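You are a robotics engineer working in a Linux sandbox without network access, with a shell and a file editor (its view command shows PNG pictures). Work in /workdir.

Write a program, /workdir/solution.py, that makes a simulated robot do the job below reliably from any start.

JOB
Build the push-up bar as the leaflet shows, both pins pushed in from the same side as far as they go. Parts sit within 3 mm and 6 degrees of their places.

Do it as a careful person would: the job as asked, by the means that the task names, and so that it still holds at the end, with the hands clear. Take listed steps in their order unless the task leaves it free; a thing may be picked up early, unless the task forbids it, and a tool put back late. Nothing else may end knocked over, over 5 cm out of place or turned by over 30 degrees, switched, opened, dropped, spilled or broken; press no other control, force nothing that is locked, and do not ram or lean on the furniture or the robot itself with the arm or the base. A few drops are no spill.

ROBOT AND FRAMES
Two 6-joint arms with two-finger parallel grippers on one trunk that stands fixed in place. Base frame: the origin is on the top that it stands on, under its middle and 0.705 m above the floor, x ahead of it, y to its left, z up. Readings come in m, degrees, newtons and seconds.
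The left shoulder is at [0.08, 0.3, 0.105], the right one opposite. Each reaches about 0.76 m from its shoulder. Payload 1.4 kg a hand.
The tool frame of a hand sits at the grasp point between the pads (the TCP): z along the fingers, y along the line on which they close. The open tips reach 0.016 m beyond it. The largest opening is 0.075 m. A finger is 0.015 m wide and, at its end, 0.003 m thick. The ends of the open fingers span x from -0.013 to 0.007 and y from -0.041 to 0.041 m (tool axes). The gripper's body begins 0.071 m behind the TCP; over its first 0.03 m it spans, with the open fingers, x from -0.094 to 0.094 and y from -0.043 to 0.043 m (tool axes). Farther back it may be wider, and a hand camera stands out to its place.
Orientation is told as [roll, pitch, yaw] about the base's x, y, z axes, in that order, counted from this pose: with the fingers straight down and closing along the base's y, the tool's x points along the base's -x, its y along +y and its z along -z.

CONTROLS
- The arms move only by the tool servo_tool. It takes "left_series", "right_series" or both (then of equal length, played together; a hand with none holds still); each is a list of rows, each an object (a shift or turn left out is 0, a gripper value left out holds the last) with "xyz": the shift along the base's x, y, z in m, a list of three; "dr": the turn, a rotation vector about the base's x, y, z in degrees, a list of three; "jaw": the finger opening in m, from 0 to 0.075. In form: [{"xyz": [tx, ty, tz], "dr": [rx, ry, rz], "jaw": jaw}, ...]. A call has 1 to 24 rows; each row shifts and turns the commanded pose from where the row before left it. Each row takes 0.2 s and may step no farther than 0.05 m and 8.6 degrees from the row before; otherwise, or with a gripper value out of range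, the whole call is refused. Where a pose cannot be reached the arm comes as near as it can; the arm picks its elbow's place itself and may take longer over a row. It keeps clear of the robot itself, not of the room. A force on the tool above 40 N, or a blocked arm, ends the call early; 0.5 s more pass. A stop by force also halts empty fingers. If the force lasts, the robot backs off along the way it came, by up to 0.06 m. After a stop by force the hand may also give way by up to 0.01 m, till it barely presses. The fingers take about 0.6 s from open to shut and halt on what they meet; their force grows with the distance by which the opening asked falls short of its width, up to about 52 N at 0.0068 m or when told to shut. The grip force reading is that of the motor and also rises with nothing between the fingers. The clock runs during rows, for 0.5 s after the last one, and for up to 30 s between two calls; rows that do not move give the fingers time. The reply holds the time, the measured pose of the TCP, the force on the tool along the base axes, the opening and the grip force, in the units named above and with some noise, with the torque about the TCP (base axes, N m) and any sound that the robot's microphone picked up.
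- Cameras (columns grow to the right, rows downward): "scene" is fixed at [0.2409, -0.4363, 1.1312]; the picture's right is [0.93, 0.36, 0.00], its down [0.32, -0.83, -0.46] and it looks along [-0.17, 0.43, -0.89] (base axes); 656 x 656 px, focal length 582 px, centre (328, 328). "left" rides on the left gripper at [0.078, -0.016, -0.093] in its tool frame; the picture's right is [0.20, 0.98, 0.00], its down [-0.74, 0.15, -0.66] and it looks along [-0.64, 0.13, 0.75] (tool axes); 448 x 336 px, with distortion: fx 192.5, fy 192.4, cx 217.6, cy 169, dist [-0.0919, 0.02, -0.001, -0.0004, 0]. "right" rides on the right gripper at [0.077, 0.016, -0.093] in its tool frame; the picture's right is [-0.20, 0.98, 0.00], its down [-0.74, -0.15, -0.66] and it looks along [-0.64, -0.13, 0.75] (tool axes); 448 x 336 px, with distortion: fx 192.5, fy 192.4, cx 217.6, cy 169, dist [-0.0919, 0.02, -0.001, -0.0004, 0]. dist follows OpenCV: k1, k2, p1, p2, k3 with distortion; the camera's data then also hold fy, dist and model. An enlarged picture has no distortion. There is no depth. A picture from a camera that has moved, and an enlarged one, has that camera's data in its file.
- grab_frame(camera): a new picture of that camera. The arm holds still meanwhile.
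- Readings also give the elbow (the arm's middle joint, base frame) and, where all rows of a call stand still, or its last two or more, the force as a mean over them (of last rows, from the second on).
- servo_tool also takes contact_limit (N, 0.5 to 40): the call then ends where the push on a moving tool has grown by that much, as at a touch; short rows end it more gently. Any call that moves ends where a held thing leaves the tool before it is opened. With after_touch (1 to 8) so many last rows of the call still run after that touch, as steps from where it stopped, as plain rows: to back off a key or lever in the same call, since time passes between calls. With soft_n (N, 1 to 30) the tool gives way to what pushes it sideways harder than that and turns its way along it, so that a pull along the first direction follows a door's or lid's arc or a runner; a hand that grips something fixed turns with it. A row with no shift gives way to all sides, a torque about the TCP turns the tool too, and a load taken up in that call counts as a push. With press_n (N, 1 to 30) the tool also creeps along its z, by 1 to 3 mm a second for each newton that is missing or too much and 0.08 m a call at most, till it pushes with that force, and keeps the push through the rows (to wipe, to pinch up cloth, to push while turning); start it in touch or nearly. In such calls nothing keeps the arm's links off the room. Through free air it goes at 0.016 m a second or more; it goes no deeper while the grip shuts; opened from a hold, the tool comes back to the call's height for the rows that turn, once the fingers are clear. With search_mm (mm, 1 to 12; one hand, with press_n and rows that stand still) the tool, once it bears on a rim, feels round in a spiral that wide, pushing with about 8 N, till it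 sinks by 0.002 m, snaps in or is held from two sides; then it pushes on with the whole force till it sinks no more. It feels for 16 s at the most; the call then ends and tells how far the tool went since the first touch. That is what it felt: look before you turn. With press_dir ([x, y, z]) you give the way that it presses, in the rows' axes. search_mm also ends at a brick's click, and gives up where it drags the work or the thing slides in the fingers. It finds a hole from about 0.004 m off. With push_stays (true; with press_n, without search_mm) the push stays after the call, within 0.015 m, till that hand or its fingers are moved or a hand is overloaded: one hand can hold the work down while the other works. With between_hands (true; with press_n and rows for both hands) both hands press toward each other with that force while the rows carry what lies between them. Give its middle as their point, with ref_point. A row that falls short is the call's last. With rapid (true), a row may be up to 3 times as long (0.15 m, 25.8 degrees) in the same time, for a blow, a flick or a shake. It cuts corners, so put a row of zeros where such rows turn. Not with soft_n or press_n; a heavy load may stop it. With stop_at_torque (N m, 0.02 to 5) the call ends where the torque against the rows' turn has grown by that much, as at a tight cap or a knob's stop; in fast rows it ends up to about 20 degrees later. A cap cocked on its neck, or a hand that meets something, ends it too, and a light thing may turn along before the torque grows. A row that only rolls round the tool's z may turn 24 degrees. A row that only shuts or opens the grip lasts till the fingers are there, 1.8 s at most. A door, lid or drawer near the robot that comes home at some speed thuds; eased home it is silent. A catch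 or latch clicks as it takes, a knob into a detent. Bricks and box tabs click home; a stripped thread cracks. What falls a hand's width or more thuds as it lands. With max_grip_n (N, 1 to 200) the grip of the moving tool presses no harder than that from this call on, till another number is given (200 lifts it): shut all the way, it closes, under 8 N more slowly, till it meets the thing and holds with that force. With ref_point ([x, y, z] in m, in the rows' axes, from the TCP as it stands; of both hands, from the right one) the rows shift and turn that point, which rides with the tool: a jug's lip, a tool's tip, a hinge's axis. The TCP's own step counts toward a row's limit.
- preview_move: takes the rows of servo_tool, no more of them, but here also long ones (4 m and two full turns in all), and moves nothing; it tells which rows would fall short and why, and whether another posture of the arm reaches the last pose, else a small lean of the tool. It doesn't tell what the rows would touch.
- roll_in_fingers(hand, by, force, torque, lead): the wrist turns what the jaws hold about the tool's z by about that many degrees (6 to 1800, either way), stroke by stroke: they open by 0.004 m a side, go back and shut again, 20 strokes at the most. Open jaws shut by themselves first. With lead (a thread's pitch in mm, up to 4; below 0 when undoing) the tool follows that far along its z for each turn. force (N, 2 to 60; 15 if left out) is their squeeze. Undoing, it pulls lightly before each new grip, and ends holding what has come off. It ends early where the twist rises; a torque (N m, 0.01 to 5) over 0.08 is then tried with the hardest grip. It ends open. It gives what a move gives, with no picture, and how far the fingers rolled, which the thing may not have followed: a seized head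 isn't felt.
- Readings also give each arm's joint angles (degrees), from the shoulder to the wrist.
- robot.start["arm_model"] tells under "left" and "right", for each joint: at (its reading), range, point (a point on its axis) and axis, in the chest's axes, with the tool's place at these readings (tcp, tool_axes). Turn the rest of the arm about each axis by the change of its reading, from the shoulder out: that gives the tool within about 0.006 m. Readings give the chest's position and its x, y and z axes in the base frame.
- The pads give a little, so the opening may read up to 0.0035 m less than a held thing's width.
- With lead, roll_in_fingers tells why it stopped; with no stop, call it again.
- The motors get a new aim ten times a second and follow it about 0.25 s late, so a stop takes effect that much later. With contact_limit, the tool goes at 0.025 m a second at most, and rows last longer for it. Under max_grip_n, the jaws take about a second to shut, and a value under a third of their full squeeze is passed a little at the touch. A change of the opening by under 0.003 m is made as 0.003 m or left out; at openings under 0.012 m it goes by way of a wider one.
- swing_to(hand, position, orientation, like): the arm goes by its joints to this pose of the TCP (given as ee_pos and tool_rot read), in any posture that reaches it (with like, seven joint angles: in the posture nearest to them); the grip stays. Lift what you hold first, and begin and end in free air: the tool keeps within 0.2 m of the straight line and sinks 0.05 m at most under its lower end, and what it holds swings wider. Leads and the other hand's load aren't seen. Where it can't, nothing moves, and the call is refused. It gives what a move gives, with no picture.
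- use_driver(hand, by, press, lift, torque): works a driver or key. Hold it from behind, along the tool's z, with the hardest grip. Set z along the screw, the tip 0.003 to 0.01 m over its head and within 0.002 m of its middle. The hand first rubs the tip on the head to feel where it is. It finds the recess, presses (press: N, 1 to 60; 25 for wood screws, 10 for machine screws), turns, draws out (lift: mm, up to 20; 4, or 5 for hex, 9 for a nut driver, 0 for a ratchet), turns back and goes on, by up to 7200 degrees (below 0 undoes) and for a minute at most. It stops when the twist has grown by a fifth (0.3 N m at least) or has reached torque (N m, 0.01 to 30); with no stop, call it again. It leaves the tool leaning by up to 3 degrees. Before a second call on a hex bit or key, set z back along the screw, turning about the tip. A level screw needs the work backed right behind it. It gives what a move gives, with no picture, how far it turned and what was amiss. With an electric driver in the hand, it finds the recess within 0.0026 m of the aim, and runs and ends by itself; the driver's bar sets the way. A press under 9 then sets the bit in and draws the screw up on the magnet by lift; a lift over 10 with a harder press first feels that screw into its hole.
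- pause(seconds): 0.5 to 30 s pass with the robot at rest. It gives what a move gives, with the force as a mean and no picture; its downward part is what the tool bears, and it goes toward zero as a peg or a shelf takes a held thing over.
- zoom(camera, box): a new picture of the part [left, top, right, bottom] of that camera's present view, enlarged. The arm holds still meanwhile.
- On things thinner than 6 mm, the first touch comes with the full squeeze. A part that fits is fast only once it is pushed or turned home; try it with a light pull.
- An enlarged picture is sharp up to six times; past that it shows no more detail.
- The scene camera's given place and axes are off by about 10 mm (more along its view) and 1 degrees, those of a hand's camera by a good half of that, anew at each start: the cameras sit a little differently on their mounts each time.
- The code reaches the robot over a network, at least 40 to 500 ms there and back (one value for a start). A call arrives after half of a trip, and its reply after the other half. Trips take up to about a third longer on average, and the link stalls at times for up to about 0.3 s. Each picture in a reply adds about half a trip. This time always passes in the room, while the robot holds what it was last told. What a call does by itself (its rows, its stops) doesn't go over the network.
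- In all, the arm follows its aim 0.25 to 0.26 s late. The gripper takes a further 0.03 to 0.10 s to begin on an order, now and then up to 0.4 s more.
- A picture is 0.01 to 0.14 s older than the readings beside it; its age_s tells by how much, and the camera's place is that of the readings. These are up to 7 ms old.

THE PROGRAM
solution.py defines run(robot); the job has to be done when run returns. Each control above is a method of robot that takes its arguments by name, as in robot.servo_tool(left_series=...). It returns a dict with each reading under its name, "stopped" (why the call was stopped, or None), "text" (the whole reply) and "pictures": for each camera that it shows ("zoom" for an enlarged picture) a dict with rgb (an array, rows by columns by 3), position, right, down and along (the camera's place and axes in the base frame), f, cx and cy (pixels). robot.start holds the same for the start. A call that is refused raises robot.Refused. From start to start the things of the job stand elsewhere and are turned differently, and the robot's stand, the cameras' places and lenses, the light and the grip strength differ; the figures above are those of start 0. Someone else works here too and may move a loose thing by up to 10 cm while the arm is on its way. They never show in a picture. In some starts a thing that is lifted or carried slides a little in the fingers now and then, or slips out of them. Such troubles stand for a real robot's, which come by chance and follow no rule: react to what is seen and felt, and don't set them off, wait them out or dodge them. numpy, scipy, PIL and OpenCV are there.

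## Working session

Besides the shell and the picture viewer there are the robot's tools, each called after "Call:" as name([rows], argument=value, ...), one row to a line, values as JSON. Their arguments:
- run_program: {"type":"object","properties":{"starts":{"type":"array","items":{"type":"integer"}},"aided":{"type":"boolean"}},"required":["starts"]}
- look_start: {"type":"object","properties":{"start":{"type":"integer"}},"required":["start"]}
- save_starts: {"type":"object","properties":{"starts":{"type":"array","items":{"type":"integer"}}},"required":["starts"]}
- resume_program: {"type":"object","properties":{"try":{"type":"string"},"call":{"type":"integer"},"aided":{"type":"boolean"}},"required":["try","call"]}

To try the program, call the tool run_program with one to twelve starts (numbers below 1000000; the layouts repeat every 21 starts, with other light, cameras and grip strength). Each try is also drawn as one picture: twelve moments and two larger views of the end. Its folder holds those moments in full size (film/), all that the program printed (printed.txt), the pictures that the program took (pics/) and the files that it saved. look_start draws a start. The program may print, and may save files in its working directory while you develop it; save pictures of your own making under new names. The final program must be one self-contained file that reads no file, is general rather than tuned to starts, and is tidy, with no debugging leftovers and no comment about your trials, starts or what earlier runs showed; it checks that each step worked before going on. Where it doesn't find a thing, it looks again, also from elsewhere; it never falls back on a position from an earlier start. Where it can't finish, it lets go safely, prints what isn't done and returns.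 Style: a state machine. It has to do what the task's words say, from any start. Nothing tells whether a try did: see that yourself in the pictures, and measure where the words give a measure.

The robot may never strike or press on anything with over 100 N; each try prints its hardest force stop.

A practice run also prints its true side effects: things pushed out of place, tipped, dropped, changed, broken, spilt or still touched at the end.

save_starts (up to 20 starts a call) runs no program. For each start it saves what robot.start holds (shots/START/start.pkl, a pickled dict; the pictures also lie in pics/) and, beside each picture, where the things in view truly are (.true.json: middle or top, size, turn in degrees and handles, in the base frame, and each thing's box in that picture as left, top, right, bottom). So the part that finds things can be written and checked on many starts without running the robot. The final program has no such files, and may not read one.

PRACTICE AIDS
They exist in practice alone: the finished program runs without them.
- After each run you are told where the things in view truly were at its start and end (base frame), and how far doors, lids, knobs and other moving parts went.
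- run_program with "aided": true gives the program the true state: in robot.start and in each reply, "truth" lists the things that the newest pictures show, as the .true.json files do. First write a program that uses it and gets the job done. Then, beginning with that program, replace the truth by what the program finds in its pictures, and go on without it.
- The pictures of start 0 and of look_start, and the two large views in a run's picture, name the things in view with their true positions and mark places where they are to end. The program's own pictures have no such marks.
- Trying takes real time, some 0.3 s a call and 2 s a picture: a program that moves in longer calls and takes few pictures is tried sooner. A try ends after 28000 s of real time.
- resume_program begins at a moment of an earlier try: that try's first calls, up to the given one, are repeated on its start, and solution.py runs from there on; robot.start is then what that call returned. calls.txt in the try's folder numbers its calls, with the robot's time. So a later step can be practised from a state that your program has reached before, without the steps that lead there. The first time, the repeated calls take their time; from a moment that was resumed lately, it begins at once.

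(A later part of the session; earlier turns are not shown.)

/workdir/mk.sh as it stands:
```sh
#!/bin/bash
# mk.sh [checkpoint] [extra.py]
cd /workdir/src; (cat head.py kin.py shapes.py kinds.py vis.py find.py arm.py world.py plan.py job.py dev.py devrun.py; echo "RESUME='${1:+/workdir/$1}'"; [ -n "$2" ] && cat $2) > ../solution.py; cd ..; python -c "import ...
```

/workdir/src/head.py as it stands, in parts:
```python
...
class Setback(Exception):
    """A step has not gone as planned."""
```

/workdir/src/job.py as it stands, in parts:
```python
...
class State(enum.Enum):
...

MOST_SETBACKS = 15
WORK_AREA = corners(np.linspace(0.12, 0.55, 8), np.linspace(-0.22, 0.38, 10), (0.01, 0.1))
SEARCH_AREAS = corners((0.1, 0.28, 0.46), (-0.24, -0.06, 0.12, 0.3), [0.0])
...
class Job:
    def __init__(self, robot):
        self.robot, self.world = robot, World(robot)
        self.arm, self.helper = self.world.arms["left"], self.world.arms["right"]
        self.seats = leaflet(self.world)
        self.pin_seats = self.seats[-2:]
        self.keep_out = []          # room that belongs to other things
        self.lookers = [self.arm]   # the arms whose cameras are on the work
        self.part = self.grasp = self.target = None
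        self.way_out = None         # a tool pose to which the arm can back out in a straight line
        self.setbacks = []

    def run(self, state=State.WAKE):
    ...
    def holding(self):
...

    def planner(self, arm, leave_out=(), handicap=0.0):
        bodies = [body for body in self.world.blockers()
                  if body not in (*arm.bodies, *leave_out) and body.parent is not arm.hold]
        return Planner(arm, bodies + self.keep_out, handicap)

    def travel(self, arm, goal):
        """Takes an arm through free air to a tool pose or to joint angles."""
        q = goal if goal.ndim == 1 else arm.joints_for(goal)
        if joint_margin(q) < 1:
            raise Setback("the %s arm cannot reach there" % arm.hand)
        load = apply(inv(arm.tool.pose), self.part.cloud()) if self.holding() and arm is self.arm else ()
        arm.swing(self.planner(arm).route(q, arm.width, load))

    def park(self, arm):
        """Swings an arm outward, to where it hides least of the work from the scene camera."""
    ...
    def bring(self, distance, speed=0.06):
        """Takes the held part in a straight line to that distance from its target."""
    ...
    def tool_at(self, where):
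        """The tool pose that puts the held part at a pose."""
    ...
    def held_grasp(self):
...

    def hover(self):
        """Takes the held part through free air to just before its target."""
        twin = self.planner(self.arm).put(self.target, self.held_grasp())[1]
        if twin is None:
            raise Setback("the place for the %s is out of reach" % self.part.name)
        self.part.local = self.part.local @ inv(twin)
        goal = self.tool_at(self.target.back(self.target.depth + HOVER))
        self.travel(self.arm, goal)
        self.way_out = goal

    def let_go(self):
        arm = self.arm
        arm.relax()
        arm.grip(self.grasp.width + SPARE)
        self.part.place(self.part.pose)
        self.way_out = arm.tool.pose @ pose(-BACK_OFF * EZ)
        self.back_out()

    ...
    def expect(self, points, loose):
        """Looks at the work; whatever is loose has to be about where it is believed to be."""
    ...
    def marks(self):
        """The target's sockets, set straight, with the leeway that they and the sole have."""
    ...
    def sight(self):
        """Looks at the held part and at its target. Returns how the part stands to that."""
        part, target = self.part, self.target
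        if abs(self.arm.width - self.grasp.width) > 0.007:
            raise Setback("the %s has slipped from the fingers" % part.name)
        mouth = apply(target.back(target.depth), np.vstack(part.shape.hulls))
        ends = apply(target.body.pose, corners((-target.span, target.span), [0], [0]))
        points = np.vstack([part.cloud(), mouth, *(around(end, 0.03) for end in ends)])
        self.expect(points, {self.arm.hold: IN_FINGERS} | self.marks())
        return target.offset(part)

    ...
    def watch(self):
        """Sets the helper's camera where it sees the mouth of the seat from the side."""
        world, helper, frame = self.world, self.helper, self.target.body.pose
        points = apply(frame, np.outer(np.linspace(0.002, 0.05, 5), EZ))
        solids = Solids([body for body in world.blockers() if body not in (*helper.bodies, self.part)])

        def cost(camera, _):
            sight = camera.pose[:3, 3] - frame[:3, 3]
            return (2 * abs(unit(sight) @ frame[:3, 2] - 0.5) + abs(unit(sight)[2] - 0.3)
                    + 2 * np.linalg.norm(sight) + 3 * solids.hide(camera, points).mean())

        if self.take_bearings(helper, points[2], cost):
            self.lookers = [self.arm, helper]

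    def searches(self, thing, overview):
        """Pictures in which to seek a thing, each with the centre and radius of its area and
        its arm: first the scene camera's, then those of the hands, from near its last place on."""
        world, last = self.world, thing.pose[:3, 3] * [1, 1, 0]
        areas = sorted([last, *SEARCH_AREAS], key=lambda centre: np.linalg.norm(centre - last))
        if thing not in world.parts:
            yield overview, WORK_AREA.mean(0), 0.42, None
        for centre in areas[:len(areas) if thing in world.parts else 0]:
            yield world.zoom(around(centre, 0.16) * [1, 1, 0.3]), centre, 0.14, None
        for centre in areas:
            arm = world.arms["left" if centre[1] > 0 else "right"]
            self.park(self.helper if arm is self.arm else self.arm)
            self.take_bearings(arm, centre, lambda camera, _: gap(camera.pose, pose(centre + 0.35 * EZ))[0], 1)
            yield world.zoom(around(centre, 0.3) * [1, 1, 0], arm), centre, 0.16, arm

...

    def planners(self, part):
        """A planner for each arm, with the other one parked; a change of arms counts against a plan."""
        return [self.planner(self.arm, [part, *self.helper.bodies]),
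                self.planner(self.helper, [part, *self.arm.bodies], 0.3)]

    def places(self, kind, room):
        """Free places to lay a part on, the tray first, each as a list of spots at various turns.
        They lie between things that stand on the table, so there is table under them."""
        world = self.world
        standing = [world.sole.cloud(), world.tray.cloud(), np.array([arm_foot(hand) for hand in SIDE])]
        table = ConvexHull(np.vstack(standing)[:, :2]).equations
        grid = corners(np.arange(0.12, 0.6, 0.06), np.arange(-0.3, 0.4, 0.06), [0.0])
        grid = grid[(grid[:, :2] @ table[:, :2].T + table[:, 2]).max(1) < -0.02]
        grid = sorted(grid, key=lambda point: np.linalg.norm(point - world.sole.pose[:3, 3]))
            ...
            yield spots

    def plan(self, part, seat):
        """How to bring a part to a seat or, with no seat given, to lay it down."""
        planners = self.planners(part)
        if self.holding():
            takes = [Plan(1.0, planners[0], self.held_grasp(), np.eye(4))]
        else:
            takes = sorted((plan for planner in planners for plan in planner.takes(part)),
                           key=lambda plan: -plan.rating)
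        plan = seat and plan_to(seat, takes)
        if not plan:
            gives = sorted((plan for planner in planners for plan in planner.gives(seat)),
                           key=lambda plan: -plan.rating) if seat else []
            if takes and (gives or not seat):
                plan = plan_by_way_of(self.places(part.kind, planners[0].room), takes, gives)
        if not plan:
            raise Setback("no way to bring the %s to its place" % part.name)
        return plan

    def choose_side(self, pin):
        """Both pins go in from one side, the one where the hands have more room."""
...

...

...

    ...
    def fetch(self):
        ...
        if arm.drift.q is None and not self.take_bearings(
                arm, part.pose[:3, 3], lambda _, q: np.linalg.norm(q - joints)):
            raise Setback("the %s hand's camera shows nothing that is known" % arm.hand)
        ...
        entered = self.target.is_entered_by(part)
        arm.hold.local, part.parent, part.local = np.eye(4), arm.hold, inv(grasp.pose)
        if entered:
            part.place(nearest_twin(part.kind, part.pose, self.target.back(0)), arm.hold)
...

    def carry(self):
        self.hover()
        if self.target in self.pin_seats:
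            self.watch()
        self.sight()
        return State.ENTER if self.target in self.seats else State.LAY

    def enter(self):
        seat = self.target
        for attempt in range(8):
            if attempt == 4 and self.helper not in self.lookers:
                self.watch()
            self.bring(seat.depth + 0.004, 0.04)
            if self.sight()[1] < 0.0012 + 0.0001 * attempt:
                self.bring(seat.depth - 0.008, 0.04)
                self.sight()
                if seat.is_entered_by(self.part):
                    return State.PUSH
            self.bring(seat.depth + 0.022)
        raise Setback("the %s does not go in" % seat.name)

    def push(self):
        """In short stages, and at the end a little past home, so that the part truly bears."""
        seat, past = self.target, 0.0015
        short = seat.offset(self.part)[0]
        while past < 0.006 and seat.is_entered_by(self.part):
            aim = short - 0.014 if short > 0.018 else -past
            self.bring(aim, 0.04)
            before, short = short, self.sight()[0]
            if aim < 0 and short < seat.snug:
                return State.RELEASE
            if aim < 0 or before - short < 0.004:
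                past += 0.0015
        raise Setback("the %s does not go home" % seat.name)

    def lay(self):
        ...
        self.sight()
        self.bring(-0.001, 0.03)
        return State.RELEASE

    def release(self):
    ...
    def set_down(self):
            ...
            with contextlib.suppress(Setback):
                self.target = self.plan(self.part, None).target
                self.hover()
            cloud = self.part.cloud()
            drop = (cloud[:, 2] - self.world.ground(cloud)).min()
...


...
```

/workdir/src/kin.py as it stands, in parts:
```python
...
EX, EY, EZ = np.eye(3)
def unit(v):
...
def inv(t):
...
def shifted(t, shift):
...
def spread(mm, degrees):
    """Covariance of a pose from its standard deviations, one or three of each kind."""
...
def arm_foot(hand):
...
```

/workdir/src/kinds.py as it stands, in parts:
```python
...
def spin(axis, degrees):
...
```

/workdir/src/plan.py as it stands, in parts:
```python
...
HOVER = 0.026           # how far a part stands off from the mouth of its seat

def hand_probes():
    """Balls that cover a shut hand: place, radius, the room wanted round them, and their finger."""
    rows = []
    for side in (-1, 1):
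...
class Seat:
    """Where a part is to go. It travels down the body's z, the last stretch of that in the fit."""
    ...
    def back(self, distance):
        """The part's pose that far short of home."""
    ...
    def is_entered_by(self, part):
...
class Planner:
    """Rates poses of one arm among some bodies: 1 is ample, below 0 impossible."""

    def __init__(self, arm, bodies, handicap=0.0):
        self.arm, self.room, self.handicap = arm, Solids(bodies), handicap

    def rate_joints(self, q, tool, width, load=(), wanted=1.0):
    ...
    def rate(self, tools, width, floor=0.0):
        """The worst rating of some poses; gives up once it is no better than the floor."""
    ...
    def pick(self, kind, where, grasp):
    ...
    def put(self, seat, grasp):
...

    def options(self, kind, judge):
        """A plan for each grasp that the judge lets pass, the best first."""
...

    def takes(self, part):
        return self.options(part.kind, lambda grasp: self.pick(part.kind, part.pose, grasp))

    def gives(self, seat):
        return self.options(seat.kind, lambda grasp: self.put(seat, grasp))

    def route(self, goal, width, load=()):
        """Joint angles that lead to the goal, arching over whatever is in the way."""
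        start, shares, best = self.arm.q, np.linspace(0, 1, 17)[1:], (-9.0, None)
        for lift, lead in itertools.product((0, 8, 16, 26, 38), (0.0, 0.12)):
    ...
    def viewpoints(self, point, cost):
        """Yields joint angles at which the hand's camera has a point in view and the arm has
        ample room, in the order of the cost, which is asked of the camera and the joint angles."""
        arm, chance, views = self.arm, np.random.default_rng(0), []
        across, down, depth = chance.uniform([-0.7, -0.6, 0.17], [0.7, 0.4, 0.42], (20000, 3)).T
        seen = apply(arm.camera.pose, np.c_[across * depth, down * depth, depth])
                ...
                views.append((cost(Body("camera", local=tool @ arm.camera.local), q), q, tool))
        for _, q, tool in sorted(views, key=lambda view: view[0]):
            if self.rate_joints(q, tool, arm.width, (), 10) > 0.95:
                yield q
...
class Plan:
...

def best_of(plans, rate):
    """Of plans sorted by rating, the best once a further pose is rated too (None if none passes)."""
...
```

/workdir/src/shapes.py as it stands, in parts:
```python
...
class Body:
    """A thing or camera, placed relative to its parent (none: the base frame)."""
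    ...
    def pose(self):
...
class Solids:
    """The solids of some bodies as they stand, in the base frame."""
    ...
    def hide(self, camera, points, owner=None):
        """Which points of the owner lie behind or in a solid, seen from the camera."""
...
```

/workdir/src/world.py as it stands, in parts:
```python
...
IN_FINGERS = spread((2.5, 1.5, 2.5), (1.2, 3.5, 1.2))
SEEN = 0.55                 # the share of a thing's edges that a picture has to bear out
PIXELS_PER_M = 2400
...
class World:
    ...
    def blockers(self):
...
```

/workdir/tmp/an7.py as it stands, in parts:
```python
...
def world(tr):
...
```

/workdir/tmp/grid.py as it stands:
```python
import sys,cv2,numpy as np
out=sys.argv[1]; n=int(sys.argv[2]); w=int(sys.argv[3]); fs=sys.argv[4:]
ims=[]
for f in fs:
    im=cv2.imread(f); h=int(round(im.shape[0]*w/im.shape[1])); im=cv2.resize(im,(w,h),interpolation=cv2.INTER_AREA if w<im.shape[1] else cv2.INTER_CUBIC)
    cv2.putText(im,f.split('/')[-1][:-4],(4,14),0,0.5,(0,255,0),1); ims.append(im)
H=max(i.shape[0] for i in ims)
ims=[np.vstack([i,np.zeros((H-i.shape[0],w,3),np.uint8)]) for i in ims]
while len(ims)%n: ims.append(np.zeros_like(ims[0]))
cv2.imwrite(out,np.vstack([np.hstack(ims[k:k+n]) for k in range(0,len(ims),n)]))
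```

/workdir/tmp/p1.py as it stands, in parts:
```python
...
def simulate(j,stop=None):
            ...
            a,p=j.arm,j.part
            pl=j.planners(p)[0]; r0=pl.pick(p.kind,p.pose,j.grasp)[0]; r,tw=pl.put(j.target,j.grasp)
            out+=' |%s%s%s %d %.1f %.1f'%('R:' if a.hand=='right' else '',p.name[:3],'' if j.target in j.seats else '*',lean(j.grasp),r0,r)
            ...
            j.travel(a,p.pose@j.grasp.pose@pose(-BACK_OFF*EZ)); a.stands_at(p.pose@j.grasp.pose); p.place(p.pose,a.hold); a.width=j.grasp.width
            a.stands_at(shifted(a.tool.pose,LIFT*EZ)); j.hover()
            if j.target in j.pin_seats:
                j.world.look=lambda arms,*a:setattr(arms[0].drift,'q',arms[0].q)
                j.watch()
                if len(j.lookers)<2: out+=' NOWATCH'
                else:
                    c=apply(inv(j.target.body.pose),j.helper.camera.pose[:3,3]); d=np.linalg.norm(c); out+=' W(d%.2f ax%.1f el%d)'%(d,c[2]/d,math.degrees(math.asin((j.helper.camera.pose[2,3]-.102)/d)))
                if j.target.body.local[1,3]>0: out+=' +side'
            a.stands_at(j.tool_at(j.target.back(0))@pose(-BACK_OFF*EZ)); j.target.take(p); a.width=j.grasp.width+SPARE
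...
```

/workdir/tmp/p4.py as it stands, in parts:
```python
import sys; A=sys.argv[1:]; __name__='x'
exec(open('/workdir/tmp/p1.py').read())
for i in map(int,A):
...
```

```bash
cd /workdir && python - <<'E'
def sub(path, old, new):
    s=open(path).read(); assert s.count(old)==1,(path,old); open(path,'w').write(s.replace(old,new))
def cut(path,a,b,new):
    s=open(path).read(); i=s.index(a); j=s.index(b,i) if b else len(s); open(path,'w').write(s[:i]+new+s[j:])
P='src/plan.py'; J='src/job.py'
sub(P,'''    def __init__(self, arm, bodies, handicap=0.0):
        self.arm, self.room, self.handicap = arm, Solids(bodies), handicap
''','''    def __init__(self, arm, bodies):
        self.arm, self.room = arm, Solids(bodies)
''')
cut(P,'    def options(self','    def route(','''    def takes(self, part):
        return [Plan(rating - grasp.cost, self, grasp, twin) for grasp in part.kind.grasps
                for rating, twin in [self.pick(part.kind, part.pose, grasp)] if twin is not None]

    def gives(self, seat):
        return [Plan(rating - grasp.cost, self, grasp, twin) for grasp in seat.kind.grasps
                for rating, twin in [self.put(seat, grasp)] if twin is not None]

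''')
cut(P,'def best_of(',None,'''def best_first(plans):
    return sorted(filter(None, plans), key=lambda plan: -plan.rating)


def best_of(plans, rate, most=None):
    """The best of some plans once a further pose is rated too (None if none passes)."""
    best = None
    for plan in best_first(plans)[:most]:
        if best and plan.rating <= best.rating:
            break
        rating, twin = rate(plan.planner, plan.grasp)
        if twin is not None:
            best = best_first([best, replace(plan, rating=min(plan.rating, rating - plan.grasp.cost))])[0]
    return best


def plan_to(target, takes, most=None):
    """The best of the ways to take a part that also bring it to the target."""
    plan = best_of(takes, lambda planner, grasp: planner.put(target, grasp), most)
    return plan and replace(plan, target=target)


def plan_detour(places, takes, gives=None):
    """The best way to lay a part down, and so that it can be gripped anew in one of the given ways.
    Each place is a list of spots; later places are tried only while no good way is known."""
    plans = []
    for spots in places if takes and gives != [] else []:
        for spot in spots:
            again = gives and best_of(gives, lambda planner, grasp: planner.pick(spot.kind, spot.back(0), grasp), 16)
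            plan = plan_to(spot, takes, 24) if again or not gives else None
            if plan:
                plans.append(replace(plan, rating=min(plan.rating, (again or plan).rating) - DETOUR))
        if any(plan.rating > FAIR - DETOUR for plan in plans):
            break
    return next(iter(best_first(plans)), None)
''')
sub(P,'''

def hand_probes''','''FAIR = 0.1              # the rating from which no better plan is sought
DETOUR = 0.25           # what laying a part down counts against a plan


def hand_probes''')
sub(P,'''0.17], [0.7, 0.4, 0.42], (20000, 3)).T''','''0.17], [0.7, 0.4, 0.42], (30000, 3)).T''')
sub(P,'''the cost, which is asked of the camera and the joint angles."""''','''the cost, which is asked of the camera and the joint angles.
        Those that cost 3 or more are of no use."""''')
sub(P,'''        for _, q, tool in sorted(views, key=lambda view: view[0]):
            if self.rate_joints(''','''        for price, q, tool in sorted(views, key=lambda view: view[0]):
            if price < 3 and self.rate_joints(''')

cut(J,'    def planner(self','    def travel(','''    def planner(self, arm, leave_out=()):
        bodies = [body for body in self.world.blockers()
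                  if body not in (*arm.bodies, *leave_out) and body.parent is not arm.hold]
        return Planner(arm, bodies + self.keep_out)

''')
cut(J,'    def hover(self','    def let_go(','''    def hover(self, target):
        """Takes the held part through free air to just before a target."""
        twin = self.planner(self.arm).put(target, self.held_grasp())[1]
        if twin is None:
            raise Setback("the place for the %s is out of reach" % self.part.name)
        self.part.local = self.part.local @ inv(twin)
        goal, self.way_out = self.tool_at(target.back(target.depth + HOVER)), None
        self.travel(self.arm, goal)
        self.target, self.way_out = target, goal

''')
sub(J,'''                self.target = self.plan(self.part, None).target
                self.hover()
''','''                self.hover(self.plan(self.part, None).target)
''')
sub(J,'''        self.expect(points, {self.arm.hold: IN_FINGERS} | self.marks())
''','''        self.expect(points, {self.arm.hold: self.play} | self.marks())
''')
sub(J,'''        self.way_out = None         # a''','''        self.play = IN_FINGERS      # how far the held part may be from where it is believed to be
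        self.way_out = None         # a''')
sub(J,"        self.setbacks = []\n","        self.setbacks, self.detours = [], 0\n")
sub(J,"MOST_SETBACKS = 15\n","MOST_SETBACKS, MOST_DETOURS = 15, 12\n")
sub(J,'''            return (2 * abs(unit(sight) @ frame[:3, 2] - 0.5) + abs(unit(sight)[2] - 0.3)
                    + 2 * np.linalg.norm(sight) + 3 * solids.hide(camera, points).mean())
''','''            return (3 * abs(unit(sight) @ frame[:3, 2] - 0.5) + 4 * abs(unit(sight)[2] - 0.3)
                    + 4 * np.linalg.norm(sight) + 5 * solids.hide(camera, points).mean())
''')
sub(J,'''            self.lookers = [self.arm, helper]
''','''            self.lookers = [self.arm, helper]
        return helper in self.lookers
''')
sub(J,"lambda _, q: np.linalg.norm(q - joints))","lambda _, q: np.linalg.norm(q - joints) / 100)")
cut(J,'    def planners(self','    def places(','''    def planners(self, part):
        """A planner for each arm with the other one parked; first the arm that holds the part or is nearer."""
        pairs = [(self.arm, self.helper), (self.helper, self.arm)]
        if not self.holding():
            pairs.sort(key=lambda pair: np.linalg.norm(arm_foot(pair[0].hand) - part.pose[:3, 3]))
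        return [self.planner(arm, [part, *other.bodies]) for arm, other in pairs]

''')
cut(J,'    def plan(self','    def choose_side(','''    def plan(self, part, seat):
        """How to bring a part to a seat or, with no seat given, to lay it down."""
        takes, gives, plans = [], [], []
        for planner in self.planners(part):
            if not self.holding():
                takes += planner.takes(part)
            elif planner.arm is self.arm:
                takes += [Plan(1.0, planner, self.held_grasp(), np.eye(4))]
            plans = best_first([*plans, seat and plan_to(seat, takes)])
            if not (plans and plans[0].rating > FAIR) and self.detours < MOST_DETOURS:
                gives = seat and gives + planner.gives(seat)
                plans = best_first([*plans, plan_detour(self.places(part.kind, planner.room), takes, gives)])
            if plans and plans[0].rating > FAIR - DETOUR:
                break
        if not plans:
            raise Setback("no way to bring the %s to its place" % part.name)
        return plans[0]

''')
cut(J,'    def carry(self','    def push(','''    def carry(self):
        """A pin's tilt in the fingers shows only from the side. Where the helper finds no such
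        view at the pin's own seat, it is shown the pin before the other one."""
        target, self.play = self.target, IN_FINGERS
        self.hover(target)
        if target in self.pin_seats and not self.watch():
            self.sight()
            with contextlib.suppress(Setback):
                self.hover(next(seat for seat in self.pin_seats if seat is not target))
                if self.watch():
                    self.sight()
                    self.play = STEADY
            self.park(self.helper)
            self.hover(target)
        self.sight()
        return State.ENTER if target in self.seats else State.LAY

    def enter(self):
        seat, misses = self.target, 0
        for attempt in range(8):
            self.bring(seat.depth + 0.004, 0.04)
            if self.sight()[1] < 0.0012 + 0.0001 * attempt:
                self.bring(seat.depth - 0.008, 0.04)
                self.sight()
                if seat.is_entered_by(self.part):
                    return State.PUSH
                misses += 1
            self.bring(seat.depth + 0.022)
            if misses == 3:
                break
        raise Setback("the %s does not go in" % seat.name)

''')
sub(J,'''        self.bring(-0.001, 0.03)
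''','''        self.bring(-0.001, 0.03)
        self.detours += 1
''')
sub(J,"        arm.hold.local, part.parent, part.local = np.eye(4), arm.hold, inv(grasp.pose)\n","        arm.hold.local, part.parent, part.local, self.play = np.eye(4), arm.hold, inv(grasp.pose), IN_FINGERS\n")
sub('src/world.py',"SEEN = 0.55","STEADY = spread(0.5, 0.25)\nSEEN = 0.55")
s=open('tmp/p1.py').read()
s=s.replace("j.hover()","j.hover(j.target)").replace("pl=j.planners(p)[0];","pl=[x for x in j.planners(p) if x.arm is a][0];")
s=s.replace("""                j.watch()
""","""                t=j.target
                if not j.watch():
                    out+=' B'; j.hover([s for s in j.pin_seats if s is not t][0]); j.watch()
""").replace("                if j.target.body.local[1,3]>0","                if j.target is not t: j.park(j.helper); j.hover(t)\n                if j.target.body.local[1,3]>0")
open('tmp/p1.py','w').write(s)
E
./mk.sh; (python tmp/p1.py 0 1 2 3 4 5 6 7 8 9 > tmp/o1 2>&1 & python tmp/p1.py 10 11 12 13 14 15 16 17 18 19 > tmp/o2 2>&1; wait; cat tmp/o1 tmp/o2 | sed 's/1\.0 1\.0/ok/g' | cut -d'|' -f1,5-)
```

```text
 0 |pin* -52 1.0 0.7 |pin 90 1.0 0.8 B FAIL the place for the pin is out of reach 5s
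 1 |pin* 60 ok |pin 90 1.0 0.9 W(d0.26 ax0.4 el17) |pin* -52 1.0 0.7 |pin 97 0.8 0.9 W(d0.34 ax0.5 el19) 7s
 2 |pin* 60 ok |pin 90 1.0 0.9 W(d0.29 ax0.4 el16) |pin* -52 1.0 0.7 |pin 97 0.8 0.9 W(d0.34 ax0.5 el17) 7s
 3 |pin* 60 1.0 0.8 |pin 104 1.0 0.7 B W(d0.36 ax0.2 el18) |pin* -60 0.7 0.4 |pin 104 1.0 0.7 W(d0.36 ax0.2 el18) 11s
 4 |pin* 60 ok |pin 90 0.9 0.8 W(d0.28 ax0.6 el28) |pin* -52 1.0 0.7 |pin 97 0.6 0.5 W(d0.33 ax0.5 el20) 7s
 5 |pin* 60 ok |pin 97 1.0 0.7 B FAIL the place for the pin is out of reach 5s
 6 |pin* 60 ok |pin 97 1.0 0.9 B W(d0.33 ax0.5 el16) |pin* 60 ok |pin 104 1.0 0.7 W(d0.39 ax0.2 el17) 8s
 7 |pin* 60 ok |pin 97 1.0 0.9 W(d0.27 ax0.4 el15) |pin* 60 ok |pin 97 1.0 0.9 W(d0.30 ax0.5 el17) 6s
 8 |pin* 52 1.0 0.8 |pin 104 1.0 0.7 W(d0.30 ax0.4 el33) |pin* -52 1.0 0.7 |pin 90 0.9 0.8 W(d0.38 ax0.4 el18) 9s
 9 |pin* 60 ok |pin 97 1.0 0.9 B W(d0.26 ax0.6 el16) |pin* 60 ok |pin 97 1.0 0.9 W(d0.26 ax0.6 el16) 7s
10 |pin* 60 ok |pin 90 1.0 0.9 W(d0.26 ax0.2 el34) |pin* -52 1.0 0.7 |pin 97 0.9 0.7 W(d0.33 ax0.5 el19) 8s
11 |pin* 60 ok |pin 97 1.0 0.9 B W(d0.36 ax0.3 el24) |pin* 60 ok |pin 104 0.8 0.7 W(d0.33 ax0.2 el14) 8s
12 |pin* 60 ok |pin 97 1.0 0.9 B W(d0.25 ax0.5 el15) |pin* 60 ok |pin 90 1.0 0.9 W(d0.24 ax0.4 el17) 8s
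13 |pin* 60 ok |pin 97 1.0 0.9 B W(d0.31 ax0.4 el19) |pin* 60 ok |pin 90 1.0 0.9 W(d0.31 ax0.4 el19) 8s
14 |pin* 60 1.0 0.6 |pin 97 0.7 0.5 B W(d0.33 ax0.5 el6) |pin* -52 1.0 0.7 |pin 97 1.0 0.9 W(d0.33 ax0.5 el6) 8s
15 |pin* 60 ok |pin 97 1.0 0.9 B W(d0.28 ax0.5 el19) |pin* -52 1.0 0.7 |pin 97 0.9 0.8 W(d0.28 ax0.5 el19) 8s
16 |pin* -52 1.0 0.7 |pin 97 1.0 0.7 W(d0.24 ax0.6 el20) |pin* -52 1.0 0.7 |pin 104 0.6 0.7 W(d0.32 ax0.3 el15) 9s
17 |pin* 60 ok |pin 104 1.0 0.6 B FAIL the place for the pin is out of reach 4s
18 |pin* 60 ok |pin 97 1.0 0.7 B FAIL the place for the pin is out of reach 4s
19 |pin* 60 ok |pin 97 0.6 0.9 W(d0.28 ax0.5 el29) |pin* -52 1.0 0.7 |pin 97 0.8 0.9 W(d0.34 ax0.2 el17) 7s
```

```bash
cd /workdir && cat > tmp/ed.py <<'E'
def sub(path, old, new):
    path='/workdir/src/%s.py'%path; s=open(path).read(); assert s.count(old)==1,(path,old,s.count(old)); open(path,'w').write(s.replace(old,new))
def cut(path,a,b,new):
    path='/workdir/src/%s.py'%path; s=open(path).read(); i=s.index(a); j=s.index(b,i) if b else len(s); open(path,'w').write(s[:i]+new+s[j:])
E
python - <<'E'
exec(open('/workdir/tmp/ed.py').read())
cut('job','    def carry(self','    def enter(','''    def carry(self):
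        target, self.play = self.target, IN_FINGERS
        self.hover(target)
        if target in self.pin_seats and not self.watch():
            self.show_pin()
            self.hover(target)
        self.sight()
        return State.ENTER if target in self.seats else State.LAY

''')
sub('job','''    def searches(self''','''    def show_pin(self):
        """A pin's tilt in the fingers shows only from the side. Where the helper has no such view
        of the pin's seat, it is shown the pin farther along the sole."""
        seat, sole = self.target, self.world.sole.pose
        along = sole[:3, 0] * np.sign(sole[:3, 0] @ (sole - seat.body.pose)[:3, 3])
        for shift, tilt in itertools.product((0.21, 0.13), (0, 15, -15)):
            where = shifted(seat.back(seat.depth), shift * along) @ spin(EX, tilt)
            stage = Seat("stage", seat.kind, Body("stage", None, where))
            if self.planner(self.arm).put(stage, self.held_grasp())[1] is not None:
                self.hover(stage)
                if self.watch():
                    self.sight()
                    self.play = STEADY
                    break
        self.park(self.helper)

    def searches(self''')
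s=open('tmp/p1.py').read()
s=s.replace("out+=' B'; j.hover([s for s in j.pin_seats if s is not t][0]); j.watch()","j.sight=lambda:0; j.play=None; j.show_pin(); out+=' B' if j.play is STEADY else ' NOSHOW'").replace("if len(j.lookers)<2: out+=' NOWATCH'","if len(j.lookers)<2: pass")
open('tmp/p1.py','w').write(s)
E
./mk.sh; python tmp/p1.py 0 5 17 18 | sed 's/1\.0 1\.0/ok/g' | cut -d'|' -f1,5-
```

```text
 0 |pin* -52 1.0 0.7 |pin 90 1.0 0.8 B |pin* 60 ok |pin 97 1.0 0.8 W(d0.27 ax0.6 el16) 6s
 5 |pin* 60 ok |pin 97 1.0 0.7 NOSHOW |pin* 60 ok |pin 104 1.0 0.7 B 9s
17 |pin* 60 ok |pin 104 1.0 0.6 B |pin* 60 ok |R:pin -60 0.8 0.8 NOSHOW 16s
18 |pin* 60 ok |pin 97 1.0 0.7 NOSHOW |pin* 60 ok |pin 104 1.0 0.7 NOSHOW 9s
```

Call:
run_program(starts=[0,1], aided=true)

```text
start 0: the program ran to its end; ended at 278 s after 178 calls; force stops 0; side effects: pb upright0 is still touched; pb upright0 does not stay where it was left; picture: runs/015_start0/film.png
truly, at the start (base frame, m): bar sole middle [0.178, -0.058, 0.012], turned 48.0 degrees; grip bar middle [0.44, 0.164, 0.022], turned 33.0 degrees; bar upright middle [0.292, 0.2, 0.063], turned 33.0 degrees; locking pin middle [0.414, 0.278, 0.041], turned 33.0 degrees; bar upright middle [0.351, 0.238, 0.063], turned 33.0 degrees; locking pin middle [0.469, 0.314, 0.041], turned 33.0 degrees; bar tray middle [0.41, 0.211, 0.014], turned 33.0 degrees; coffee pad middle [0.371, 0.513, 0.018], turned 135.0 degrees; coffee pad middle [0.371, 0.513, 0.006], turned 135.0 degrees; coffee mill middle [0.516, 0.502, 0.083], turned 45.0 degrees; coffee mill drawer middle [0.532, 0.486, 0.032], slid to 0.0 (shut 0.0, open 0.075); coffee mill crank middle [0.564, 0.549, 0.198], turned to 0.0 degrees (shut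 0.0, open 360.0); coffee dripper middle [0.333, 0.626, 0.159], turned -55.0 degrees; coffee carafe middle [0.335, 0.623, 0.058], turned -55.0 degrees; cup of coffee beans middle [0.544, 0.629, 0.035], turned 135.0 degrees; mug middle [0.662, 0.583, 0.046], turned -75.0 degrees
truly, at the end (base frame, m): bar sole middle [0.178, -0.058, 0.012], turned 48.0 degrees; grip bar middle [0.44, 0.164, 0.022], turned 33.0 degrees; bar upright middle [0.098, -0.147, 0.111], turned -133.0 degrees; locking pin middle [0.414, 0.278, 0.041], turned 33.0 degrees; bar upright middle [0.351, 0.238, 0.063], turned 33.0 degrees; locking pin middle [0.469, 0.314, 0.041], turned 33.0 degrees; push-up bar leaflet middle [-0.294, -0.016, 0.133], turned 37.0 degrees
truly, parts that move: coffee mill drawer slides from 0 (shut) to 75 (open) mm: 0 at the start, 0 to 0 on the way, 0 at the end; coffee mill crank turns from 0 (shut) to 360 (open) degrees: 0 at the start, 0 to 0 on the way, 0 at the end
socket 0s
   #128 [l s84/344 u89/174] ERRsol(-0.0 -1.8 1.1) ERRupr(7.1 5.8 1.5) MISSING socket 0s
  SETBACK #128 Setback not seen as expected: socket
RECOVER #128 t=196
SURVEY #129 t=199
   [('sole', '(177.9 -59.8 23.6)', 47.6), ('tray', '(410.9 209.5 0.0)', 32.9)] [False, False, False, False, False]  ERRsol(-0.0 -1.8 1.1) ERRtra(0.9 -1.5 0.0) ERRupr(-1.4 0.2 -1.1) ERRupr(0.7 -1.3 -0.5) ERRpin(0.2 -1.2 0.0)
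CHOOSE #138 t=208
  plan left upright -> first upright z in part (-0.5 0.0 -0.9) 0s
CARRY #138 t=208
   #141 [l s85/352 u90/173] ERRsol(-0.2 -1.8 1.1) ERRupr(7.4 6.5 1.0) MISSING socket 0s
   #141 [l s84/353 u90/173] dsock(-1.3 -0.0 0.8 0.2 0.4 -0.0) ERRsol(-0.2 -1.8 1.1) ERRupr(7.5 6.5 1.0) 1s
      short 42.9 aside 1.3 turned 0.7 (-0.1 -1.3) w50.0
ENTER #141 t=220
   #143 [l s87/390 u93/175] dL(-0.0 -1.1 0.2 0.1 -0.0 0.1) ERRsol(0.3 -2.2 1.1) ERRupr(9.7 6.7 1.5) 0s
      short 20.3 aside 1.3 turned 0.4 (-0.3 1.2) w50.0
   #146 [l s87/402 u91/174] ERRsol(0.3 -2.5 1.2) ERRupr(10.5 7.8 1.7) 0s
      short 18.4 aside 2.6 turned 0.3 (2.4 1.0) w50.0
   #149 [l s85/391 u93/175] ERRsol(0.3 -2.5 1.2) ERRupr(10.2 7.2 1.3) 0s
      short 21.0 aside 1.7 turned 0.2 (0.6 -1.6) w50.0
   #152 [l s84/394 u92/175] ERRsol(0.1 -2.3 1.2) ERRupr(10.3 7.2 1.9) 0s
      short 21.5 aside 1.8 turned 0.1 (1.5 -1.1) w50.0
   #155 [l s86/403 u92/175] ERRsol(-0.0 -2.6 1.2) ERRupr(9.7 7.5 1.8) 0s
      short 18.4 aside 2.7 turned 0.2 (2.4 -1.1) w50.0
   #158 [l s85/401 u90/175] ERRsol(-1.0 -2.8 1.2) ERRupr(8.6 7.8 1.5) 0s
      short 18.2 aside 2.6 turned 0.3 (2.2 -1.5) w50.0
   #161 [l s85/401 u93/175] ERRsol(-1.5 -3.4 1.2) ERRupr(9.0 8.7 1.8) 0s
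      short 18.4 aside 2.7 turned 0.2 (2.4 -1.4) w50.0
   #164 [l s84/404 u92/175] ERRsol(-1.9 -3.7 1.2) ERRupr(10.0 8.7 1.5) 0s
      short 18.2 aside 2.4 turned 0.2 (2.2 0.8) w50.0
  SETBACK #165 Setback the first upright does not go in
RECOVER #165 t=256
SURVEY #166 t=258
   confirm#170 sole True (3.2 -0.1 -0.2 -0.1 -0.0 -0.0)
   [('sole', '(178.2 -59.4 23.6)', 47.7), ('tray', '(410.9 209.5 0.0)', 32.9)] [False, False, False, False, False]  ERRsol(0.3 -1.4 1.1) ERRtra(0.9 -1.5 0.0) ERRupr(0.7 -1.3 -0.5) ERRpin(0.2 -1.2 0.0)
CHOOSE #175 t=266
  plan left upright -> first upright z in part (-0.5 0.0 -0.9) 0s
CARRY #175 t=266
   #178 [l s80/345 u89/175] dL(-0.4 0.1 -1.0 -0.1 0.0 -0.0) ERRupr(9.7 8.5 1.1) MISSING socket 0s
   #178 [l s80/346 u89/175] ERRupr(9.8 8.7 1.2) MISSING socket 0s
  SETBACK #178 Setback not seen as expected: socket

start 1: the program ran to its end; ended at 459 s after 341 calls; force stops 0; side effects: none; picture: runs/015_start1/film.png
truly, at the start (base frame, m): bar sole middle [0.222, 0.054, 0.012], turned 63.0 degrees; grip bar middle [0.517, 0.225, 0.022], turned 41.0 degrees; bar upright middle [0.365, 0.239, 0.063], turned 41.0 degrees; locking pin middle [0.474, 0.334, 0.041], turned 41.0 degrees; bar upright middle [0.418, 0.285, 0.063], turned 41.0 degrees; locking pin middle [0.523, 0.377, 0.041], turned 41.0 degrees; bar tray middle [0.481, 0.267, 0.014], turned 41.0 degrees; coffee pad middle [0.442, 0.583, 0.018], turned 135.0 degrees; coffee pad middle [0.442, 0.583, 0.006], turned 135.0 degrees; coffee mill middle [0.587, 0.573, 0.083], turned 45.0 degrees; coffee mill drawer middle [0.603, 0.557, 0.032], slid to 0.0 (shut 0.0, open 0.075); coffee mill crank middle [0.634, 0.62, 0.198], turned to 0.0 degrees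 (shut 0.0, open 360.0); coffee carafe middle [0.406, 0.693, 0.058], turned -55.0 degrees
truly, at the end (base frame, m): bar sole middle [0.222, 0.054, 0.012], turned 63.0 degrees; grip bar middle [0.222, 0.055, 0.102], turned -117.0 degrees; bar upright middle [0.174, -0.039, 0.066], turned -117.0 degrees; locking pin middle [0.179, -0.042, 0.101], turned -117.0 degrees; bar upright middle [0.27, 0.147, 0.066], turned 62.0 degrees; locking pin middle [0.276, 0.144, 0.101], turned -118.0 degrees; coffee pad middle [0.442, 0.583, 0.018], turned 135.0 degrees; coffee carafe middle [0.406, 0.693, 0.058], turned -55.0 degrees; coffee pad middle [0.442, 0.583, 0.006], turned 135.0 degrees; coffee mill middle [0.587, 0.573, 0.083], turned 45.0 degrees; bar tray middle [0.481, 0.267, 0.014], turned 41.0 degrees; coffee mill crank middle [0.634, 0.62, 0.198], turned to 0.0 degrees (shut 0.0, open 360.0); coffee mill drawer middle [0.603, 0.557, 0.032], slid to 0.0 (shut 0.0, open 0.075)
truly, parts that move: coffee mill drawer slides from 0 (shut) to 75 (open) mm: 0 at the start, 0 to 0 on the way, 0 at the end; coffee mill crank turns from 0 (shut) to 360 (open) degrees: 0 at the start, 0 to 0 on the way, 0 at the end
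 ERRsol(0.5 0.3 1.6) MISSING sole 2s
   #275 [l t89/205 u59/162 g74/152 p92/50] [r s11/32 t75/262 u83/195 g87/130 p68/31] ERRsol(0.5 0.3 1.6) MISSING sole 4s
  SETBACK #275 Setback not seen as expected: sole
RECOVER #275 t=376
SURVEY #276 t=384
   confirm#283 tray True (-1.1 0.8 -0.3 0.0 -0.1 -0.3)
   [('sole', '(222.5 54.3 24.1)', 62.7), ('tray', '(480.2 266.7 0.1)', 41.2)] [True, True, True, True, False]  ERRsol(0.5 0.3 1.6) ERRpin(0.6 0.4 1.4)
CHOOSE #287 t=399
  plan left pin -> second pin z in part (0.0 -1.0 0.1) 0s
CARRY #287 t=399
   #293 [r s98/135 t91/137 u66/102 u86/64 g92/99 p58/38 p87/20] [s s96/150 t91/332 u94/113 u97/107 g86/90 p83/29] ERRsol(0.5 -0.2 1.6) 0s
   #295 [l s98/54 t88/303 p87/60] [r s88/76 t82/306 u89/192 g71/105 p77/66] 1s
      short 83.1 aside 1.4 turned 1.1 (1.0 -1.0) w16.5
ENTER #295 t=406
   #298 [l s100/36 t86/278 u84/129 g75/90 p89/78] [r s86/70 t75/304 u85/188 g72/126 p64/58] 1s
      short 59.8 aside 1.7 turned 0.4 (0.1 -1.6) w16.5
   #302 [l s99/36 t83/302 u79/129 g78/84 p86/81] [r s85/70 t78/308 u85/188 g76/124 p64/58] 0s
      short 61.0 aside 1.6 turned 0.3 (-0.6 -1.5) w16.5
   #306 [l s99/38 t78/278 u84/128 g81/87 p84/80] [r s87/68 t78/308 u88/187 g73/127 p66/58] 0s
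      short 60.3 aside 0.2 turned 0.4 (0.1 0.2) w16.5
   #309 [l s100/41 t74/242 u89/116 g85/136 p91/63] [r s90/70 t77/310 u88/185 g74/128 p66/39] 1s
      short 48.8 aside 0.6 turned 0.4 (0.4 -0.5) w16.5
PUSH #309 t=428
   #312 [l t74/206 u94/167 g80/152 p92/50] [r s91/69 t77/313 u86/186 g70/128 p70/28] 0s
      short 37.2 aside 0.7 turned 0.7 (-0.1 -0.6) w16.5
   #315 [l t70/162 u92/230 g85/174 p91/36] [r s68/64 t79/305 u82/188 g71/128 p47/20] 1s
      short 24.0 aside 0.6 turned 0.9 (0.6 -0.0) w16.5
   #319 [l t76/165 u77/207 g77/189] [r s99/60 t79/309 u86/158 g71/126] [s s99/270 t82/205 u92/109 g58/57] 1s
      short 10.2 aside 0.4 turned 0.0 (-0.3 0.3) w16.5
   #323 [l t71/155 u84/205 g85/188 p87/22] [r s98/61 t80/285 u88/138 g55/131] [s s99/273 t87/205 u95/119 g39/70] 1s
      short -0.1 aside 0.2 turned 0.3 (0.1 0.2) w16.5
RELEASE #323 t=438
   #329 [l s93/13 t79/173 u87/186 g87/167 p85/29] [r s97/85 t79/235 u88/190 g66/145 p61/47] [s s99/306 t88/198 u90/218 g47/121 p95/47] 1s
  released  ERRpin(-0.2 0.3 1.4)
CHOOSE #331 t=444
INSPECT #331 t=444
The push-up bar is built, with both pins pushed home from the same side.
   [('sole', '(222.4 53.5 23.8)', 62.6), ('tray', '(480.3 267.3 0.5)', 41.5)] [True, True, True, True, True]  ERRsol(0.4 -0.6 1.3)
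```

```bash
cd /workdir; cut -c1-200 runs/015_start0/printed.txt | head -42; grep -n -B3 SETBACK runs/015_start1/printed.txt | cut -c1-220; python tmp/grid.py tmp/g.jpg 3 448 runs/015_start0/look_141.jpg runs/015_start0/look_143.jpg runs/015_start0/look_178.jpg
```

```text
WAKE #0 t=0
  mounts ['(-4.2 -1.1 -0.9 0.0 -0.3 -0.2)', '(-6.6 1.7 -2.6 -0.2 -0.3 -0.1)']
SURVEY #9 t=7
   confirm#10 sole False (0.0 0.0 0.0 0.0 0.0 0.0)
   confirm#10 tray False (0.0 0.0 0.0 0.0 0.0 0.0)
   find#11 sole scene (335.0 80.0 55.0) -> (179.8 -64.5 33.0)(-0.0 -0.0 1.0) 0.98 3s
   find#12 tray scene (335.0 80.0 55.0) -> (412.2 204.1 9.6)(0.0 -0.0 1.0) 0.89 3s
   [('sole', '(178.3 -59.5 24.0)', 47.8), ('tray', '(410.9 209.3 0.0)', 32.8)] [False, False, False, False, False]  ERRsol(0.3 -1.5 1.5) ERRtra(0.9 -1.7 0.0) ERRupr(0.9 -1.3 -0.6) ERRupr(0.7 -1.4 -0.6
CHOOSE #17 t=7
  plan left upright -> first upright z in part (0.5 0.0 -0.9) 0s
FETCH #17 t=7
   #22 [l s99/249 t75/108 u83/65 u80/20 g76/40] [s s99/169 t93/369 u94/135 u90/172 g80/193 p99/33 p93/33] dL(3.9 -0.1 -0.7 0.7 1.1 0.4) 0s
   #25 [l t65/175 u90/185 u90/75 g80/158] [s s98/57 t80/319 u88/83 u82/134 g60/201] 1s
   #28 [l t61/173 u94/179 u89/57 g83/146] [s s98/57 t81/319 u93/59 u90/65 g58/201] 1s
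CARRY #31 t=46
   #34 [l s99/361 u89/177] dL(5.9 3.6 1.2 0.2 0.3 -0.1) dhold(0.9 -0.0 -1.1 -0.2 0.1 -0.1) ERRsol(0.5 -1.6 1.5) ERRupr(1.3 -1.2 1.7) 0s
      short 40.9 aside 10.7 turned 0.8 (9.2 -5.3) w50.0
ENTER #34 t=53
   #36 [l s100/404 u91/175] dL(1.4 0.5 0.5 0.3 0.0 -0.0) ERRsol(0.2 -1.9 1.5) ERRupr(2.4 -0.6 1.6) 0s
      short 18.7 aside 2.8 turned 0.5 (2.7 0.5) w50.0
   #39 [l s97/403 u91/175] ERRsol(0.1 -2.7 1.5) ERRupr(3.6 0.1 2.0) 0s
      short 18.1 aside 2.8 turned 0.3 (2.1 1.9) w50.0
   #42 [l s95/392 u91/175] ERRsol(0.1 -2.8 1.5) ERRupr(4.0 0.4 1.6) 0s
      short 18.6 aside 0.6 turned 0.1 (-0.4 0.3) w50.0
   #44 [l s96/391 u93/174] ERRsol(0.0 -2.7 1.5) ERRupr(3.5 0.6 2.0) 0s
      short 18.2 aside 1.0 turned 0.8 (-1.0 0.1) w50.0
   #47 [l s95/390 u92/175] ERRsol(-0.0 -2.7 1.5) ERRupr(3.5 0.1 1.6) 0s
      short 18.7 aside 1.0 turned 0.1 (-1.0 0.3) w50.0
   #49 [l s94/404 u91/175] ERRsol(0.1 -3.3 1.5) ERRupr(5.8 2.2 2.0) 0s
      short 18.2 aside 2.2 turned 0.6 (2.1 0.5) w50.0
   #52 [l s94/402 u92/175] ERRsol(-0.2 -3.6 1.6) ERRupr(6.2 1.8 2.1) 0s
      short 18.2 aside 2.3 turned 0.5 (2.3 0.2) w50.0
   #55 [l s94/403 u91/175] ERRsol(-0.9 -3.8 1.6) ERRupr(4.5 2.1 2.1) 0s
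      short 18.2 aside 2.3 turned 0.6 (2.2 0.9) w50.0
   #58 [l s92/392 u92/175] ERRsol(-0.9 -3.7 1.6) ERRupr(4.7 1.7 2.1) 0s
      short 18.2 aside 1.0 turned 0.3 (-0.2 0.9) w50.0
   #60 [l s91/404 u92/175] ERRsol(-0.7 -4.3 1.5) ERRupr(6.9 3.3 2.0) 0s
      short 18.1 aside 2.2 turned 0.6 (2.1 0.6) w50.0
  SETBACK #61 Setback the first upright does not go in
RECOVER #61 t=89
SURVEY #62 t=91
   confirm#66 sole True (2.8 1.2 -0.2 -0.1 -0.1 -0.2)
152-      short 37.3 aside 0.6 turned 0.4 (0.5 -0.4) w16.5
153-   #243 [l t74/119 u33/188 g29/138 p92/43] [r s46/67 t78/271 u38/196 g39/121 p52/21] ERRupr(2.1 -1.0 -1.0) ERRgri(1.2 -1.9 -0.0) MISSING sole 2s
154-   #243 [l t74/119 u39/197 g26/137 p90/43] [r s47/67 t79/271 u29/197 g39/121 p48/22] ERRupr(2.5 -1.1 -1.0) ERRgri(1.2 -1.9 -0.0) MISSING sole 4s
155:  SETBACK #243 Setback not seen as expected: sole
--
173-PUSH #272 t=374
174-   #275 [l t88/205 u96/162 g72/153 p92/50] [r s5/31 t75/262 u88/195 g87/131 p67/30] ERRsol(0.5 0.3 1.6) MISSING sole 2s
175-   #275 [l t89/205 u59/162 g74/152 p92/50] [r s11/32 t75/262 u83/195 g87/130 p68/31] ERRsol(0.5 0.3 1.6) MISSING sole 4s
176:  SETBACK #275 Setback not seen as expected: sole
```

View /workdir/tmp/g.jpg

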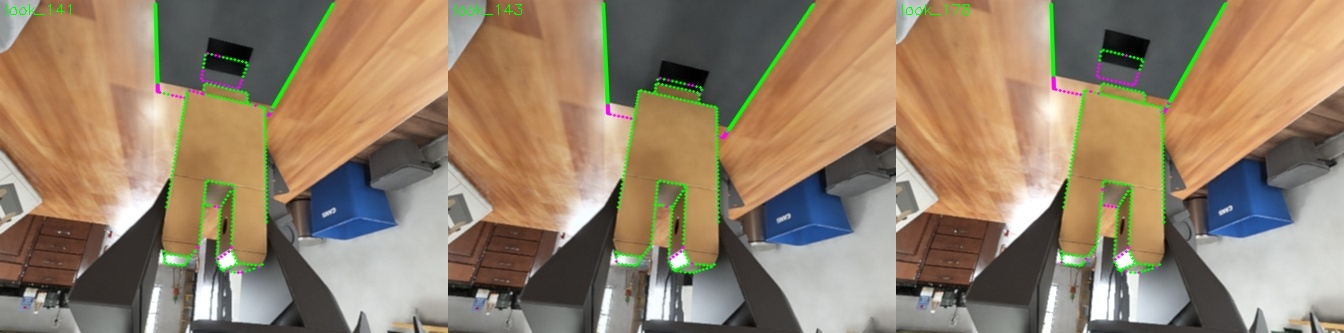

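```bash
cd /workdir && python - <<'E'
import cv2,numpy as np
ims=[cv2.resize(cv2.imread('runs/015_start0/look_%03d.jpg'%n)[20:170,120:320],None,fx=2.2,fy=2.2,interpolation=cv2.INTER_CUBIC) for n in (34,36,39,42,44,52)]
cv2.imwrite('tmp/g.jpg',np.vstack([np.hstack(ims[:3]),np.hstack(ims[3:])]))
E
```

```text
(no output)
```

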